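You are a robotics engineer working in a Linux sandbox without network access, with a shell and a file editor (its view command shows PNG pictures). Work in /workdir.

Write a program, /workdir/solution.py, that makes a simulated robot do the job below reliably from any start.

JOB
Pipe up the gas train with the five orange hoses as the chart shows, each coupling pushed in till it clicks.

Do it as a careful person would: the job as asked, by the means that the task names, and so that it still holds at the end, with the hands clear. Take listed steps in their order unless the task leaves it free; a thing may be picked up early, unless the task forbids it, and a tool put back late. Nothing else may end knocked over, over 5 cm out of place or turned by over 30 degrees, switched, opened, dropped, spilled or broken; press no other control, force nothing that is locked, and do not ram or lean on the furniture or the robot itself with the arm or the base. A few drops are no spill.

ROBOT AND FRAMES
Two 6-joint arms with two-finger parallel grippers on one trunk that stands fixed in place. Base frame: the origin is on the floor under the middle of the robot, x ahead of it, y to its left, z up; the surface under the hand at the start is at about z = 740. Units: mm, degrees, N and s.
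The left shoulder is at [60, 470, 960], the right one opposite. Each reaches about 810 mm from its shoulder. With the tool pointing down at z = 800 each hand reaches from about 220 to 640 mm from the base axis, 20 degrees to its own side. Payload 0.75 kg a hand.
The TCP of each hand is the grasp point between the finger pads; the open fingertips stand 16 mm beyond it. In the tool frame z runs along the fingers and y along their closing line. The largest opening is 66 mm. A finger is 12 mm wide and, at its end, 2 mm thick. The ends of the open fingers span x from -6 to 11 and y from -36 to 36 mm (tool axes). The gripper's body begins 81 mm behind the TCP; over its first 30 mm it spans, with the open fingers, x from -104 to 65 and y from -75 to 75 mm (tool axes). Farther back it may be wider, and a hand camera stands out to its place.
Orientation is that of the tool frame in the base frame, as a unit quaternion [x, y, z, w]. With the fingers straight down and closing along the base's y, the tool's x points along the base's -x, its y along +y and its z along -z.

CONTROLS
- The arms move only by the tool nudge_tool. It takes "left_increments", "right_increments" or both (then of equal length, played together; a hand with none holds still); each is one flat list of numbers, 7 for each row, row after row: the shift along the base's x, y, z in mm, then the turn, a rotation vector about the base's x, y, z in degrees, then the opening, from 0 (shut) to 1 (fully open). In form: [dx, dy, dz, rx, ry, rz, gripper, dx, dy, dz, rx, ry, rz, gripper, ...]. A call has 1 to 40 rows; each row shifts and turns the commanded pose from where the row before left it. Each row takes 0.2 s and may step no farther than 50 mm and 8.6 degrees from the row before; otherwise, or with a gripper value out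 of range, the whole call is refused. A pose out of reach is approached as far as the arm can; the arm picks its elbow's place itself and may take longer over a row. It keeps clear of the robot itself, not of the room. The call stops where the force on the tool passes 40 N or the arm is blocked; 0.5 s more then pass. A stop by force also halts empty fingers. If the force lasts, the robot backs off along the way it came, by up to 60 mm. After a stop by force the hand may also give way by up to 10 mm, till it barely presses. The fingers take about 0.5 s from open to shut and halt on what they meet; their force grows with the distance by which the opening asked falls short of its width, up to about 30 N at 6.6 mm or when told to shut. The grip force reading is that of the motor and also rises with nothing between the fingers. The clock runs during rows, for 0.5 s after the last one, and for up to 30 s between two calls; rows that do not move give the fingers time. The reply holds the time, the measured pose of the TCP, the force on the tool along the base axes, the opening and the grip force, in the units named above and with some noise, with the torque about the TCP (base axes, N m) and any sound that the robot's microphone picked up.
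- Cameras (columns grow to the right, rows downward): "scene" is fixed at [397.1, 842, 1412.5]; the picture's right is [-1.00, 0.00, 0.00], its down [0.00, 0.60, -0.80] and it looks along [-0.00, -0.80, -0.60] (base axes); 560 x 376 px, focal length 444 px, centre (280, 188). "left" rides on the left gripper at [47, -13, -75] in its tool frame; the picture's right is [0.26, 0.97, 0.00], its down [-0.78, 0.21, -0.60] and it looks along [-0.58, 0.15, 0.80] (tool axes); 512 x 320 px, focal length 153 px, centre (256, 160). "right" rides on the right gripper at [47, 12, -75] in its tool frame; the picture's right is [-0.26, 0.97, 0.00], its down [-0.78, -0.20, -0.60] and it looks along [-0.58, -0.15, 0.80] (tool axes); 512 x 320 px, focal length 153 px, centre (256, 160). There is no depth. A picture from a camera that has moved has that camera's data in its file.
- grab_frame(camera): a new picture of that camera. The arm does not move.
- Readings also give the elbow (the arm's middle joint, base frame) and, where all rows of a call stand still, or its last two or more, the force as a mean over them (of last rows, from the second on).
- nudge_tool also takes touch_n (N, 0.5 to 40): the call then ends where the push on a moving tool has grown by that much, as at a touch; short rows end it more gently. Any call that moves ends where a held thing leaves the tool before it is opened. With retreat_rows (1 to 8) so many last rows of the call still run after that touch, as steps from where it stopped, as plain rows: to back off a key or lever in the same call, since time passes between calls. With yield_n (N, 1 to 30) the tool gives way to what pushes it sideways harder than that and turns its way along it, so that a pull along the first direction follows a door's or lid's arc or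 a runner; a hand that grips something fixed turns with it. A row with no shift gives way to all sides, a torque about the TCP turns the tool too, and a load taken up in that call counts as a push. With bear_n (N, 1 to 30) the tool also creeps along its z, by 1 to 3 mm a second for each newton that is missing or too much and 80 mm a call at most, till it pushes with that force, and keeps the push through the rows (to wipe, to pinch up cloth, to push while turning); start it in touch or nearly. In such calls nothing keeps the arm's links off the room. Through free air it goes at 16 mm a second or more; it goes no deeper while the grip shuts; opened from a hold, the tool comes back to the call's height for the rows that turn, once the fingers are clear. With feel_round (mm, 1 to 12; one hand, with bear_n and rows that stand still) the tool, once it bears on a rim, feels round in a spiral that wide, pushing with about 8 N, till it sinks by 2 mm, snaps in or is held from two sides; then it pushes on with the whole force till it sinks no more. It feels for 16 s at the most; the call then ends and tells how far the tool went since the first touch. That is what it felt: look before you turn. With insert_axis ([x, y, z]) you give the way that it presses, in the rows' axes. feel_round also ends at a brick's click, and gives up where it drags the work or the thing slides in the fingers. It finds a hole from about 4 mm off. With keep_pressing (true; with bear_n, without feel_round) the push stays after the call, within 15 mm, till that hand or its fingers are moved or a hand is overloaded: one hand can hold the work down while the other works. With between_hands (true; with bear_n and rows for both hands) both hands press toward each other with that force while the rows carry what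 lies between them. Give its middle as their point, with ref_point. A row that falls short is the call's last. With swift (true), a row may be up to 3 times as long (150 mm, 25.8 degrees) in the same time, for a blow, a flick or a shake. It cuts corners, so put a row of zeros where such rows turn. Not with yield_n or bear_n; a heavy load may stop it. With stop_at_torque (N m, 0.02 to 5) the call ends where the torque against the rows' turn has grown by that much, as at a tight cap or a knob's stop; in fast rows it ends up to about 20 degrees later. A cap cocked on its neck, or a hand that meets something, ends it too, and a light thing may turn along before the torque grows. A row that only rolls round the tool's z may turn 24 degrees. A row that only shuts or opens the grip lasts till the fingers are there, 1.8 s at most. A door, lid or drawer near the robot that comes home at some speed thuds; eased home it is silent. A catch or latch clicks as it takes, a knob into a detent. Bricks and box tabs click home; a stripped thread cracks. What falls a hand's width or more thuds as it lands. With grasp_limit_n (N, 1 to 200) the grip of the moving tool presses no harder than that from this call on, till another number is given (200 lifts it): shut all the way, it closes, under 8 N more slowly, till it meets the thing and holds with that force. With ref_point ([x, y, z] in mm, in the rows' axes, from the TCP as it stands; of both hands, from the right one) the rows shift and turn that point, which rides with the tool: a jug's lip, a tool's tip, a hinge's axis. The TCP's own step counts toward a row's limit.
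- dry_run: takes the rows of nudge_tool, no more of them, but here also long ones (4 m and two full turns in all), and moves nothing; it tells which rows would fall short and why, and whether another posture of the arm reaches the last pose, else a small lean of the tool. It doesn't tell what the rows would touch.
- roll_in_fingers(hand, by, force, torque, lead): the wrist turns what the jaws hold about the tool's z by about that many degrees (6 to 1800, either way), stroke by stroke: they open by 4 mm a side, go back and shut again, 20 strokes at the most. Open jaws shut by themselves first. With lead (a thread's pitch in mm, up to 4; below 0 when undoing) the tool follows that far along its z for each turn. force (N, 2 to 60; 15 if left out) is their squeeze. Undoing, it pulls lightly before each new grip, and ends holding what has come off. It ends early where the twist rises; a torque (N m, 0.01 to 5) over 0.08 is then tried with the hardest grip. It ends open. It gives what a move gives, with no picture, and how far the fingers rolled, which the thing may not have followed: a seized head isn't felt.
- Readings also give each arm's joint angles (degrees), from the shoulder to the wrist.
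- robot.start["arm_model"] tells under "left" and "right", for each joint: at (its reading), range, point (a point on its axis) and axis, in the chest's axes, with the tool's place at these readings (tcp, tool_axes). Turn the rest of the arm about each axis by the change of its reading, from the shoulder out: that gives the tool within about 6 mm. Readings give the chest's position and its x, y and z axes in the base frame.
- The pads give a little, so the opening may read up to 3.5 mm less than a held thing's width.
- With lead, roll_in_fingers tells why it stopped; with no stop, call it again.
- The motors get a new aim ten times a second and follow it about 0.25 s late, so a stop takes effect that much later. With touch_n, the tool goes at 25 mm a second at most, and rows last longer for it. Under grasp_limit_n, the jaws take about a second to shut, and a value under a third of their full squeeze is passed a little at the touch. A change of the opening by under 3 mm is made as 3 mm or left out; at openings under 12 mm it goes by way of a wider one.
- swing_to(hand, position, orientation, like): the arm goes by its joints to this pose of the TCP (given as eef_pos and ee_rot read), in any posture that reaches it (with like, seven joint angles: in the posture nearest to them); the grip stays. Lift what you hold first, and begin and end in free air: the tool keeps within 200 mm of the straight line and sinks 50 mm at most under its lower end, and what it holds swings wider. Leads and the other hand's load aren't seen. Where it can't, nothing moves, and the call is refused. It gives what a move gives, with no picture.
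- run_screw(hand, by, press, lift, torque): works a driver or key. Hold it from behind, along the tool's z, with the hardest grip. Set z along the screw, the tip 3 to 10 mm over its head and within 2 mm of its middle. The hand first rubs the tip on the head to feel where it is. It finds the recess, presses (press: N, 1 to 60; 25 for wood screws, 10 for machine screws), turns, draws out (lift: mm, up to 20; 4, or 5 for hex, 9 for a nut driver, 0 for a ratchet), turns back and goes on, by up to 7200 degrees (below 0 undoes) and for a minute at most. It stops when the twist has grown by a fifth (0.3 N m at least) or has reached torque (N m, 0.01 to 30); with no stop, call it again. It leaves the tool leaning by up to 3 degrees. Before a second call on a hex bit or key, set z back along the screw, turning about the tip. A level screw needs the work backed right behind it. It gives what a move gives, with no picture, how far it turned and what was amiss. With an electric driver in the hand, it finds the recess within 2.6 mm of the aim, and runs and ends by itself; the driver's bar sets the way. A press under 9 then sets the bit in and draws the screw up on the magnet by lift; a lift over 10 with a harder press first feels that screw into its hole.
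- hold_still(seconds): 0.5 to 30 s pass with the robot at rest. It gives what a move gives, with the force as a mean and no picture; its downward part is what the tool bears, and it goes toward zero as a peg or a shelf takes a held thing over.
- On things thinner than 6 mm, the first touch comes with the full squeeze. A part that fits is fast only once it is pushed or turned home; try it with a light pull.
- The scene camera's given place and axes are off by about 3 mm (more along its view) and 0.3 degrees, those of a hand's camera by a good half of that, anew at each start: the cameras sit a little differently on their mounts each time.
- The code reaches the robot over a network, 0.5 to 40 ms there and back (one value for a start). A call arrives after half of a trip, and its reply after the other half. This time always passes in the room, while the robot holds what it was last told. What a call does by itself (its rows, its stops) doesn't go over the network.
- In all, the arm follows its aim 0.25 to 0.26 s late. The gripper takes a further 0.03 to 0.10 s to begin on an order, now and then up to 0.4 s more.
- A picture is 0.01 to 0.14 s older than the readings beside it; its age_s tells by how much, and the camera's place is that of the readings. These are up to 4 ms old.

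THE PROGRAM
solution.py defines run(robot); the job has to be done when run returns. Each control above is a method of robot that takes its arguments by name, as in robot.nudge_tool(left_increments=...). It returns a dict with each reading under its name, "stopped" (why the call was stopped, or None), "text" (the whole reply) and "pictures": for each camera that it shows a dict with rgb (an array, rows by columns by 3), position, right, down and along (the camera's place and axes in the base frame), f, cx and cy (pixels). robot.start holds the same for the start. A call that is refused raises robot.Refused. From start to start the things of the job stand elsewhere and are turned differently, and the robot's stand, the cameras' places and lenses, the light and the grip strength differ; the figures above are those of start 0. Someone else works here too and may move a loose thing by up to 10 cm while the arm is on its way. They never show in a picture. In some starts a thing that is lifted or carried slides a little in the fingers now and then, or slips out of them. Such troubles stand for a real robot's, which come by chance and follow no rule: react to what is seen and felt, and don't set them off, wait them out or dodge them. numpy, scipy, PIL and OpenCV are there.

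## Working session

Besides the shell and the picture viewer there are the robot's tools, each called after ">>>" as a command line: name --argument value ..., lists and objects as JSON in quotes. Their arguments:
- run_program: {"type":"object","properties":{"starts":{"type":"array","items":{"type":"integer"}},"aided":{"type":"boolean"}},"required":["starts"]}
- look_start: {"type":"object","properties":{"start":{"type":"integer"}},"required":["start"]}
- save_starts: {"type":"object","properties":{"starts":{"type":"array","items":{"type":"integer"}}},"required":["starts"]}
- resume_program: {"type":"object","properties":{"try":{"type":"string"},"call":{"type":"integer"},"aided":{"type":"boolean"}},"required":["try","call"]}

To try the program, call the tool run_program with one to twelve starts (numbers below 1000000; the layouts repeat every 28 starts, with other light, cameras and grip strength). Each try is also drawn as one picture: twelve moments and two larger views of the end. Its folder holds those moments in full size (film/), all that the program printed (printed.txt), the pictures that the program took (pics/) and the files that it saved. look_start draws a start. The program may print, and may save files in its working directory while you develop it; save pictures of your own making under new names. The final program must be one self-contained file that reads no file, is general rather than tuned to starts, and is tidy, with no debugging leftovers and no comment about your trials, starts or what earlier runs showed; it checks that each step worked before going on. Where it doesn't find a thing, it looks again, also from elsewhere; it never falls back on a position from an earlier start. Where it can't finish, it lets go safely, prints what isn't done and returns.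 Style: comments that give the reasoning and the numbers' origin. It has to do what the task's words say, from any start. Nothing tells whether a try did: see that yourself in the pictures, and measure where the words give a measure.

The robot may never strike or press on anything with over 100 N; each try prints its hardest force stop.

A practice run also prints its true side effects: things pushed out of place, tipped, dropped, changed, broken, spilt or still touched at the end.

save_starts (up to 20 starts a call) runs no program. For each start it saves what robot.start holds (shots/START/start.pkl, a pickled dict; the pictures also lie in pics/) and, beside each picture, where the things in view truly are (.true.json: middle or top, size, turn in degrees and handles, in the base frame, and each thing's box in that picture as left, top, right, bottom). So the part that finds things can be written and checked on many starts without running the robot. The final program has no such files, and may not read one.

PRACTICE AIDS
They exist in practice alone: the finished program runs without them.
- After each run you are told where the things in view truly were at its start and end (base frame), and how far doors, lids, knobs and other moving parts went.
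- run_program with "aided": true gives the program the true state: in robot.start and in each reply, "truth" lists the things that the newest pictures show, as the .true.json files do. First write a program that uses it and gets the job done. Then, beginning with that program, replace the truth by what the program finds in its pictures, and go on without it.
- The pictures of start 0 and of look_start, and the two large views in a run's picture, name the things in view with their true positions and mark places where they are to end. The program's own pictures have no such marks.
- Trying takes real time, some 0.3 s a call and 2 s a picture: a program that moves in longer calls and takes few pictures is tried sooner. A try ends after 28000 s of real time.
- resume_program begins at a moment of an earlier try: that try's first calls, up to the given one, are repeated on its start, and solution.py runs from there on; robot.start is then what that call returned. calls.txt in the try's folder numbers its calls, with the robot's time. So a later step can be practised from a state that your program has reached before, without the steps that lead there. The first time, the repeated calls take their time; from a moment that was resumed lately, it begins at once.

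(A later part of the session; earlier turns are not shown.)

```bash
cd /workdir; ls; ls dev tmp runs; cat dev/base.py
```

```text
dev
pics
runs
shots
solution.py
start0
tmp
dev:
base.py
e2.py
e3.py
e4.py
e5.py
vis0.py

runs:
003_start0
004_start0
005_start0
006_start0
007_start0
008_start0

tmp:
a.png
b.png
b1.png
b2.png
c.png
cal.py
cal2.py
camerr.py
geo.py
mont.py
stiff.py
up.py
import numpy as np, pickle, time, os
from scipy.spatial.transform import Rotation as Ro
np.set_printoptions(precision=1,suppress=True,linewidth=190)
UP=np.array([0,0,1.])
def Rof(r,h): return Ro.from_quat(r[h+'_ee_rot']).as_matrix()
def toolR(az,pitch):
    a,p=np.radians([az,pitch]); f=np.array([np.cos(a),np.sin(a),0])
    Z=f*np.sin(p)-UP*np.cos(p); X=-f*np.cos(p)-UP*np.sin(p)
    return np.c_[X,np.cross(Z,X),Z]
def Rz(a): c,s=np.cos(a),np.sin(a); return np.array([[c,-s,0],[s,c,0],[0,0,1]])
def Ry(a): c,s=np.cos(a),np.sin(a); return np.array([[c,0,s],[0,1,0],[-s,0,c]])
L1=np.hypot(60,300);A1=np.arctan2(60,300);L2=300.;L3=199.8
def sh(h): return np.array([60,470 if h=='left' else -470,960.])
def qof(r,h):
    q=np.radians(r[h+'_joint angles'])[[0,1,3,4,5,6]]
    return q*[-1,1,1,-1,1,-1] if h=='left' else q
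def fk(h,q,jac=False):
    B=Rz(q[0]);S=sh(h);E=S+B@Ry(q[1]+A1)@UP*L1;F=B@Ry(q[1]+q[2]);W=E+F@UP*L2
    G=F@Rz(q[3]);R=G@Ry(q[4])@Rz(q[5]);p=W+R[:,2]*L3
    if not jac: return p,R
    ax=[UP,B[:,1],B[:,1],F[:,2],G[:,1],R[:,2]];pt=[S,S,E,W,W,W]
    return np.array([np.r_[np.cross(a,p-o),a] for a,o in zip(ax,pt)]).T
def ik(h,p,R,near):
    W=p-R[:,2]*L3-sh(h);q0=np.arctan2(W[1],W[0]);r=np.hypot(*W[:2]);d=np.hypot(r,W[2])
    if d>L1+L2: return None
    b=np.arctan2(r,W[2]);u=b-np.arccos((L1**2+d*d-L2**2)/(2*L1*d));f=b+np.arccos((L2**2+d*d-L1**2)/(2*L2*d))
    M=(Rz(q0)@Ry(f)).T@R;out=[]
    for s in (1,-1):
        q=np.array([q0,u-A1,f-u+A1,np.arctan2(s*M[1,2],s*M[0,2]),s*np.arccos(np.clip(M[2,2],-1,1)),np.arctan2(s*M[2,1],-s*M[2,0])])
        out.append(q)
    return min(out,key=lambda q:np.abs(q-near).sum())
LOG=[]
class A:
    def __init__(s,robot,h,st=None):
        s.robot=robot;s.h=h;s.r=robot.start;s.p=np.array(s.r[h+'_eef_pos']);s.R=Rof(s.r,h);s.g=1
        if st: s.p,s.R,s.g=st
    pos=property(lambda s:np.array(s.r[s.h+'_eef_pos']))
    rot=property(lambda s:Rof(s.r,s.h))
    q=property(lambda s:qof(s.r,s.h))
    def move(s,p,R=None,g=None,step=30,still=1,quiet=False,**kw):
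        R=s.R if R is None else R; g=s.g if g is None else g
        d=np.array(p,float)-s.p; w=np.degrees(Ro.from_matrix(R@s.R.T).as_rotvec())
        n=int(max(1,np.ceil(np.linalg.norm(d)/step),np.ceil(np.linalg.norm(w)/7)))
        rows=list(np.r_[d/n,w/n,g])*n+[0,0,0,0,0,0,g]*still
        q0=s.q
        s.r=s.robot.nudge_tool(**{s.h+'_increments':[float(x) for x in rows]},**kw)
        s.p=np.array(p,float);s.R=R;s.g=g
        if 'now the measured' in s.r['text']: s.p,s.R=s.pos,s.rot
        qc=ik(s.h,s.p,s.R,s.q)
        LOG.append(dict(h=s.h,p=s.p,R=s.R,r=s.r,kw=kw,q0=q0))
        if not quiet:
          with np.printoptions(precision=2):
            dq=np.degrees(qc-s.q) if qc is not None else None
            dqs=str(dq)
          print(s.h[0],'cmd',s.p,'err',s.pos-s.p,'dq',dqs,'F',s.r[s.h+'_ft_force'],'w',s.r[s.h+'_grip_width'],s.r['stopped'] or '',s.r['time'])
        return s.r
def look(robot,c):
    r=robot.grab_frame(camera=c);LOG.append(dict(cam=c,r=r));return r
def nearest(r,p,name='hose coupling'):
    return min([t for t in r['truth'] if t['name']==name],key=lambda t:np.linalg.norm(np.array(t['centre'])-p))
def hit(c,u,v,z):
    r=c['along']+(u-c['cx'])/c['f']*c['right']+(v-c['cy'])/c['f']*c['down']
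    return c['position']+r*(z-c['position'][2])/r[2]
def run(robot):
    try: main(robot)
    finally: pickle.dump(LOG,open('log.pkl','wb'))
import cv2
def proj(c,P):
    d=np.atleast_2d(P)-c['position']; z=d@c['along']
    return np.c_[c['cx']+c['f']*(d@c['right'])/z, c['cy']+c['f']*(d@c['down'])/z]
def nutblob(c,P):
    m=(c['rgb'].min(2)>165).astype(np.uint8);m=cv2.morphologyEx(m,cv2.MORPH_CLOSE,np.ones((3,3)));m=cv2.morphologyEx(m,cv2.MORPH_OPEN,np.ones((7,7)))
    n,l,s,ce=cv2.connectedComponentsWithStats(m);u=proj(c,P)[0]
    i=1+np.argmin(np.linalg.norm(ce[1:]-u,axis=1));print('blob',ce[i],s[i],u)
    return hit(c,*(ce[i]+.5),P[2])
def fine(a,p,R,n=8,tol=.5):
    if not hasattr(a,'d'): a.d={1:np.radians([.4,.3,.6,.9,.5,.9]),-1:-np.radians([.4,.9,.6,.9,.5,.9])}
    qt=ik(a.h,np.array(p,float),R,a.q)
    lever=np.array([500,500,400,120,200,30.])
    for i in range(n):
        q=ik(a.h,a.pos,a.rot,a.q);e=qt-q;qc=ik(a.h,a.p,a.R,q)
        if np.linalg.norm(a.pos-p)<tol and i: break
        s=np.sign(e)*(np.abs(e)*lever>.25)
        for j in range(6):
            if s[j]: qc[j]=qt[j]+a.d[s[j]][j]
        a.move(*fk(a.h,qc),quiet=True)
        q2=ik(a.h,a.pos,a.rot,a.q)
        for j in range(6):
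            if s[j]:
                if (q2[j]-q[j])*s[j]*lever[j]>.3: a.d[s[j]][j]=qc[j]-q2[j]
                else: a.d[s[j]][j]+=s[j]*np.radians(.12)
        if 0: print('  fine',a.pos-p,'want',np.degrees(e),'got',np.degrees(q2-q),'dq',np.degrees(qc-q2))
def rep(a,robot,c=True):
    r=look(robot,a.h);t=nearest(r,a.pos);print('   TRUE',t['centre'],t['tilt'],t['yaw'],'rel',np.array(t['centre'])-a.pos);return np.array(t['centre'])

def sense(a,robot,org,port):
    r=look(robot,a.h);v=View(r['pictures'][a.h]);t=nearest(r,a.pos)
    o,R,I=fit(v,DIM,v.o-org,v.R);dR=R@v.R.T
    w=View(r['pictures'][a.h]);w.o=(v.o-a.pos)@a.rot;w.R=a.rot.T@v.R
    if not hasattr(a,'held'):
        th=np.radians(60);ax=np.array([np.sin(th),0,np.cos(th)]);y=np.array([0,1.,0]);a.held=(np.array([-5,-1,11.]),np.c_[y,np.cross(ax,y),ax])
    c,B,K=cfit(w,CD,*a.held,(2,2,2,3,3,15),sched=((4,1.5),(3,.8),(2,.5)));a.held=(c,B)
    M=R@w.R.T;tip=o+M@(c+B[:,2]*24.2-w.o);ax=M@B[:,2]
    err=tip-[0,port,DIM['zt']]
    print('   SEEN tip-socket',err,'axis',np.degrees(ax[:2]),'held',c,'%.2f'%K['score'],'TRUE',t['centre'],t['tilt'])
    return err,ax,dR
```

```bash
cd /workdir; cat dev/vis0.py; cat dev/e5.py
```

```text
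import numpy as np, cv2, json, pickle
from PIL import Image
from scipy.spatial.transform import Rotation as Ro
from scipy.optimize import least_squares
np.set_printoptions(precision=2,suppress=True,linewidth=190)
UP=np.array([0,0,1.])
def load(path):
    c=json.load(open(path.replace('.png','.json')));c={k:np.array(v) if isinstance(v,list) else v for k,v in c.items()}
    c['rgb']=np.array(Image.open(path).convert('RGB'));return c
def unit(v): return v/np.maximum(np.linalg.norm(v,axis=-1,keepdims=True),1e-9)
class View:
    def __init__(s,c):
        s.img=c['rgb'].astype(np.float32);s.f=c['f'];s.c=np.array([c['cx'],c['cy']]);s.o=np.array(c['position'],float)
        s.R=Ro.from_matrix(np.c_[c['right'],c['down'],c['along']]).as_matrix()
        hsv=cv2.cvtColor(cv2.GaussianBlur(s.img,(0,0),.7)/255,cv2.COLOR_RGB2HSV);s.hsv=hsv
    def proj(s,P,o=None,R=None):
        d=(P-(s.o if o is None else o))@(s.R if R is None else R)
        return d[...,:2]/np.maximum(d[...,2:],1)*s.f+s.c
    def member(s,k):
        h,sat,v=s.hsv.transpose(2,0,1)
        if HUES[k] is None: return np.clip((.33-v)/.06,0,1)*np.clip((.4-sat)/.1,0,1)
        dh=np.abs((h-HUES[k][0]+180)%360-180)
        return np.clip((HUES[k][1]-dh)/4+.5,0,1)*np.clip((sat-HUES[k][2])/.12+.5,0,1)*(v>.06)
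HUES=[None,(49,10,.55),(358,11,.45),(218,16,.5),(275,22,.35),(138,28,.35)]
DIM=dict(S=115.,d=22.,L=74.,W=32.,H=18.2,zt=866.,rh=10.,rr=9.35,rb=3.5,r=2.5,dx=0.)
def ports(D): return [(k,(2.5-k)*D['S']+o*D['d']) for k,oo in enumerate([[0],[1,-1],[1,-1],[1,-1],[0],[1,-1]]) for o in oo]
def edges(D,eye,n=(14,5,4)):
    """points, tangents, outward dirs, head index, kind, in the rack frame"""
    P=[];T=[];N=[];K=[];C=[]
    half=np.array([D['W'],D['L'],D['H']])/2;inner=half-D['r'];cnt=[n[1],n[0],n[2]]
    for k in range(6):
        c=np.array([0,(2.5-k)*D['S'],D['zt']-D['rh']-D['H']/2]);e=eye-c
        for ax in range(3):
            i,j=[a for a in range(3) if a!=ax]
            for si in (1,-1):
                for sj in (1,-1):
                    vi,vj=e[i]*si>half[i],e[j]*sj>half[j]
                    p=np.zeros((cnt[ax],3));p[:,ax]=np.linspace(-1,1,cnt[ax])*(half[ax]-3.5);p[:,i]=si*inner[i];p[:,j]=sj*inner[j]
                    t=np.eye(3)[ax];nn=unit(np.cross(t,p-e));nn*=np.sign(nn[:,i]*si+nn[:,j]*sj)[:,None]
                    P.append(c+p+nn*D['r']);T.append(np.tile(t,(len(p),1)));N.append(nn);K+=[k]*len(p);C+=[0 if vi!=vj else -1]*len(p)
    a=np.linspace(0,2*np.pi,16,endpoint=False);rad=np.c_[np.cos(a),np.sin(a),0*a];tan=np.cross(UP,rad)
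    for k,y in ports(D):
        c=np.array([D['dx'],y,D['zt']]);e=eye-c
        front=rad@unit(e*[1,1,0])
        P.append(c+rad*D['rb']);T.append(tan);N.append(rad);K+=[k]*16;C+=[1 if e[2]>.2*np.linalg.norm(e) else -1]*16
        P.append(c+rad*D['rr']-UP*D['rh']);T.append(tan);N.append(rad);K+=[k]*16;C+=list(np.where((front>.2)&(e[2]>0),2,-1))
        P.append(c+rad*(D['rr']-.3)-UP*.3);T.append(tan);N.append(rad);K+=[k]*16;C+=list(np.where((front<-.1)&(e[2]>0),3,-1))
        side=unit(np.cross(UP,e));w=D['rr']/np.linalg.norm(e[:2])
        for sg in (1,-1):
            nn=sg*side*np.sqrt(max(0,1-w*w))+unit(e*[1,1,0])*w
            P.append(c+nn*D['rr']-np.outer([.25,.45,.65,.85],UP)*D['rh']);T.append(np.tile(UP,(4,1)));N.append(np.tile(nn,(4,1)));K+=[k]*4;C+=[4]*4
    return np.vstack(P),np.vstack(T),np.vstack(N),np.array(K),np.array(C)
def hidden(D,eye,P):
    d=eye-P;out=np.zeros(len(P),bool);d=np.where(np.abs(d)<1e-6,1e-6,d)
    boxes=[(np.array([0,(2.5-k)*D['S'],D['zt']-D['rh']-D['H']/2]),np.array([D['W'],D['L'],D['H']])/2-1.) for k in range(6)]
    for c,h in boxes:
        a,b=(c-h-P)/d,(c+h-P)/d;lo=np.minimum(a,b).max(1);hi=np.maximum(a,b).min(1);out|=(hi>lo)&(lo>0)&(lo<1)
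    for k,y in ports(D):
        q=P[:,:2]-[0,y];dd=(d[:,:2]**2).sum(1);t=-(q*d[:,:2]).sum(1)/dd;m=((q+t[:,None]*d[:,:2])**2).sum(1)
        w=np.sqrt(np.maximum((D['rr']+.7)**2-m,0)/dd);za,zb=(D['zt']-D['rh']-P[:,2])/d[:,2],(D['zt']+.7-P[:,2])/d[:,2]
        lo=np.maximum(t-w,np.minimum(za,zb));hi=np.minimum(t+w,np.maximum(za,zb));out|=(hi>lo)&(lo>0)&((q**2).sum(1)>(D['rr']+1)**2)
    return out
def samp(img,pts): return cv2.remap(img,(pts[...,0]-.5).astype(np.float32),(pts[...,1]-.5).astype(np.float32),cv2.INTER_LINEAR,borderMode=cv2.BORDER_REPLICATE)
def measure(v,D,o,R,reach,kinds):
    P,T,N,K,C=edges(D,o);H,W=v.img.shape[:2]
    uv=v.proj(P,o,R);ok=np.isin(C,kinds)&~hidden(D,o,P)&(((P-o)@R[:,2])>15)&(uv>3).all(1)&(uv<[W-3,H-3]).all(1)
    idx=np.flatnonzero(ok);P,T,N,K,C,uv=[a[ok] for a in (P,T,N,K,C,uv)]
    t=unit(v.proj(P+T*.1,o,R)-uv);n=np.c_[-t[:,1],t[:,0]];n*=np.sign(((v.proj(P+N*.1,o,R)-uv)*n).sum(1))[:,None]
    offs=np.arange(-reach-2,reach+2.1,.5);pts=uv[:,None]+offs[None,:,None]*n[:,None]
    I=sum(samp(v.img,pts+t[:,None]*a) for a in (-1,0,1))/3
    if not hasattr(v,'mem'): v.mem=[v.member(k).astype(np.float32) for k in range(6)]
    M=np.zeros(pts.shape[:2])
    for k in range(6):
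        if (K==k).any(): M[K==k]=samp(v.mem[k],pts[K==k])
    dI=I[:,5:-3]-I[:,3:-5];g=np.linalg.norm(dI,axis=2)/(I[:,4:-4].mean(2)+25)
    mi,mo=M[:,:-8],M[:,8:]
    gate=np.select([C[:,None]==0,C[:,None]==1,C[:,None]==2],[mi*(1-mo),1.*(dI.sum(2)>0),mo*(1-mi)],1.)
    peak=(g>=np.roll(g,1,1))&(g>np.roll(g,-1,1));peak[:,[0,-1]]=False
    sub=.25*(np.roll(g,-1,1)-np.roll(g,1,1))/np.maximum(2*g-np.roll(g,1,1)-np.roll(g,-1,1),1e-6)
    return idx,P,C,uv,n,offs[4:-4]+sub*peak,peak*gate*g**2/(g**2+.15**2)
def fit(v,D,o,R,sig=(5,2.5),sched=((12,6),(8,3),(4,1.5),(3,.8),(2,.5)),kinds=(0,1,2,3,4)):
    o0,R0=o,R;x=np.zeros(6);prior=np.diag(1/np.r_[[sig[0]]*3,[sig[1]]*3]**2)
    pose=lambda x:(o0+x[:3],Ro.from_rotvec(np.radians(x[3:])).as_matrix()@R0)
    for reach,s in sched:
        o,R=pose(x);idx,P,C,uv,n,off,sc=measure(v,D,o,R,reach,(0,) if s>2 else kinds)
        J=np.stack([((v.proj(P,*pose(x+e*.01))-uv)*n).sum(1)/.01 for e in np.eye(6)],1);dx=np.zeros(6)
        for it in range(6):
            r=off-(J@dx)[:,None];w=sc*np.exp(-.5*(r/s)**2);tot=w.sum(1);m=(w*off).sum(1)/(tot+1e-9);wt=tot/(tot+.15)
            A=J.T@(J*wt[:,None])/(4*s*s)+prior;dx=np.linalg.solve(A,J.T@(wt*m)/(4*s*s)-prior@x)
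        x=x+dx
    return *pose(x),dict(x=x,idx=idx,obs=uv+n*m[:,None],n=n,wt=wt,C=C,res=m-J@dx,cov=np.linalg.inv(A))
def draw(v,D,o,R,info,out,s=3):
    im=cv2.resize(v.img.astype(np.uint8),None,fx=s,fy=s,interpolation=cv2.INTER_CUBIC)
    P=edges(D,o)[0][info['idx']]
    for p,w in zip(v.proj(P,o,R)*s,info['wt']): cv2.circle(im,(int(p[0]),int(p[1])),1,(0,255,0) if w>.5 else (255,0,255),-1)
    if out: Image.fromarray(im).save(out)
    return im
CD=dict(hn=10.9,st=13.3,rs=3.3,rv=8.08,sl=11.,r1=4.65,r2=4.02,ch=.8)
def cedges(D,c,B,eye):
    """B columns: two radial axes, axis. kinds 0 plain, 1 orange inside, 2 orange outside"""
    e=(eye-c)@B;P=[];T=[];N=[];C=[];Z=UP
    toward=unit(e*[1,1,0]);side=np.cross(Z,toward);dist=np.linalg.norm(e[:2])
    def add(p,t,n,kind,ok=True):
        p=np.atleast_2d(p);P.append(p);T.append(np.broadcast_to(t,p.shape));N.append(np.broadcast_to(n,p.shape));C.extend(np.where(np.broadcast_to(ok,len(p)),kind,-1))
    def clear(s,r):
        return (np.abs(s)-D['hn'])*dist/max(1e-3,-np.sign(s[0])*e[2])>np.sqrt(D['rv']**2-r*r) if np.sign(s[0])*e[2]<0 else True
    for sg in (1,-1):
        nn=sg*side+toward*4/dist
        s=D['hn']+np.linspace(1.5,D['st']-2.5,6);add(nn*D['rs']+np.outer(s,Z),Z,nn,0,clear(s,D['rs']))
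        f=np.linspace(.12,.88,5);s=-D['hn']-f*D['sl'];add(np.outer(D['r1']+f*(D['r2']-D['r1']),nn)+np.outer(s,Z),Z,nn,1,clear(s,D['r1']))
    sg=1 if e[2]<D['hn']+D['st'] else -1
    for a in (-.6,-.3,0,.3,.6):
        rad=sg*toward*np.cos(a)+side*np.sin(a);add(rad*(D['rs']-D['ch'])+Z*(D['hn']+D['st']),np.cross(Z,rad),Z,3)
    a=np.arange(6)*np.pi/3;V=np.c_[np.cos(a),np.sin(a),0*a]*D['rv'];M=(V+np.roll(V,-1,0))/2;vis=((e-M)*M).sum(1)>.06*np.linalg.norm(e)*7
    for i in range(6):
        add(V[i]+np.outer(np.linspace(-.8,.8,5)*D['hn'],Z),Z,unit(V[i]),4 if vis[i]!=vis[i-1] else 5,vis[i]|vis[i-1])
        for sg in (1,-1):
            t=V[(i+1)%6]-V[i];add(M[i]+np.outer([-.28,0,.28],t)+sg*Z*D['hn'],unit(t),sg*Z,6 if sg>0 else 7,vis[i])
    return c+np.vstack(P)@B.T,np.vstack(T)@B.T,np.vstack(N)@B.T,np.array(C)
def orange(v):
    if not hasattr(v,'org'):
        h,s,val=v.hsv.transpose(2,0,1);v.org=(np.clip((11-np.abs(h-19))/3+.5,0,1)*np.clip((s-.45)/.12+.5,0,1)*(val>.08)).astype(np.float32)
    return v.org
def cmeasure(v,D,c,B,reach):
    P,T,N,C=cedges(D,c,B,v.o);ok=C>=0;idx=np.flatnonzero(ok);P,T,N,C=P[ok],T[ok],N[ok],C[ok];uv=v.proj(P)
    t=unit(v.proj(P+T*.1)-uv);n=np.c_[-t[:,1],t[:,0]];n*=np.sign(((v.proj(P+N*.1)-uv)*n).sum(1))[:,None]
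    offs=np.arange(-reach-2,reach+2.1,.5);pts=uv[:,None]+offs[None,:,None]*n[:,None]
    I=sum(samp(v.img,pts+t[:,None]*a) for a in (-.7,0,.7))/3;M=samp(orange(v),pts)
    dI=I[:,5:-3]-I[:,3:-5];g=np.linalg.norm(dI,axis=2)/(I[:,4:-4].mean(2)+25);mi,mo=M[:,:-8],M[:,8:]
    gate=np.where(C[:,None]==1,mi*(1-mo),1-mi)
    peak=(g>=np.roll(g,1,1))&(g>np.roll(g,-1,1));peak[:,[0,-1]]=False
    sub=.25*(np.roll(g,-1,1)-np.roll(g,1,1))/np.maximum(2*g-np.roll(g,1,1)-np.roll(g,-1,1),1e-6)
    return idx,P,C,uv,n,offs[4:-4]+sub*peak,peak*gate*g**2/(g**2+.12**2)
def cfit(v,D,c0,B0,sig,sched=((8,4),(6,2.5),(4,1.5),(3,.8),(2,.5))):
    x=np.zeros(6);prior=np.diag(1/np.array(sig,float)**2)
    pose=lambda x:(c0+B0@x[:3],B0@Ro.from_rotvec(np.radians(x[3:])).as_matrix())
    for reach,s in sched:
        c,B=pose(x);idx,P,C,uv,n,off,sc=cmeasure(v,D,c,B,reach)
        if s>2: sc=sc*(C!=5)[:,None]
        Q=(P-c)@B
        def moved(x): c,B=pose(x);return c+Q@B.T
        J=np.stack([((v.proj(moved(x+e*.01))-uv)*n).sum(1)/.01 for e in np.eye(6)],1);J[np.isin(C,(0,1,3)),5]=0;dx=np.zeros(6)
        for it in range(6):
            r=off-(J@dx)[:,None];w=sc*np.exp(-.5*(r/s)**2);tot=w.sum(1);m=(w*off).sum(1)/(tot+1e-9);wt=tot/(tot+.15)
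            A=J.T@(J*wt[:,None])/(2*s*s)+prior;dx=np.linalg.solve(A,J.T@(wt*m)/(2*s*s)-prior@x)
        x=x+dx
    return *pose(x),dict(x=x,idx=idx,obs=uv+n*m[:,None],n=n,wt=wt,C=C,res=m-J@dx,cov=np.linalg.inv(A),score=np.minimum(tot,1).mean())
def cdraw(v,D,c,B,info,s=8,half=50):
    u=v.proj(c).astype(int);x0,y0=max(0,u[0]-half*2//3),max(0,u[1]-half)
    im=cv2.resize(v.img.astype(np.uint8)[y0:y0+2*half,x0:x0+half*4//3],None,fx=s,fy=s,interpolation=cv2.INTER_CUBIC)
    for p,w in zip((v.proj(cedges(D,c,B,v.o)[0][info['idx']])-[x0,y0])*s,info['wt']): cv2.circle(im,(int(p[0]),int(p[1])),2,(0,255,0) if w>.5 else (255,0,255),-1)
    return im
def brief(r): print('  >',' | '.join(l for l in r['text'].split('\n') if not l.startswith(('right','chest','left_elbow','left_joint','left joints','left_ee_rot'))))
def main(robot):
    org=np.array([559,56,0.])
    L=A(robot,'left');L.g=0
    sense(L,robot,org,194.5)
    for n in (8,15,22,30):
        r=L.move(L.p,still=9,bear_n=n,insert_axis=[0,0,-1]);brief(r);sense(L,robot,org,194.5)
        if 'click' in r['text']: break
    print(list(r))
    r=L.move(L.p,still=3);brief(r);sense(L,robot,org,194.5)
    for j in range(6):
        q=ik('left',L.p,L.R,L.q)
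        for s in (1,2,-1,-2,0):
            d=np.zeros(6);d[j]=np.radians(s*[.6,.6,.7,1.5,1,2][j]);r=L.move(*fk('left',q+d),quiet=True,still=2)
            qq=ik('left',L.pos,L.rot,L.q);J=fk('left',qq,True);J[:3]/=1000
            with np.printoptions(precision=2): print(j,s,np.degrees(q+d-qq),'tau',-J.T@np.r_[r['left_mean force'],r['left_torque']],r['left_mean force'],r['left_torque'],L.pos,r['stopped'] or '')
    sense(L,robot,org,194.5)
```

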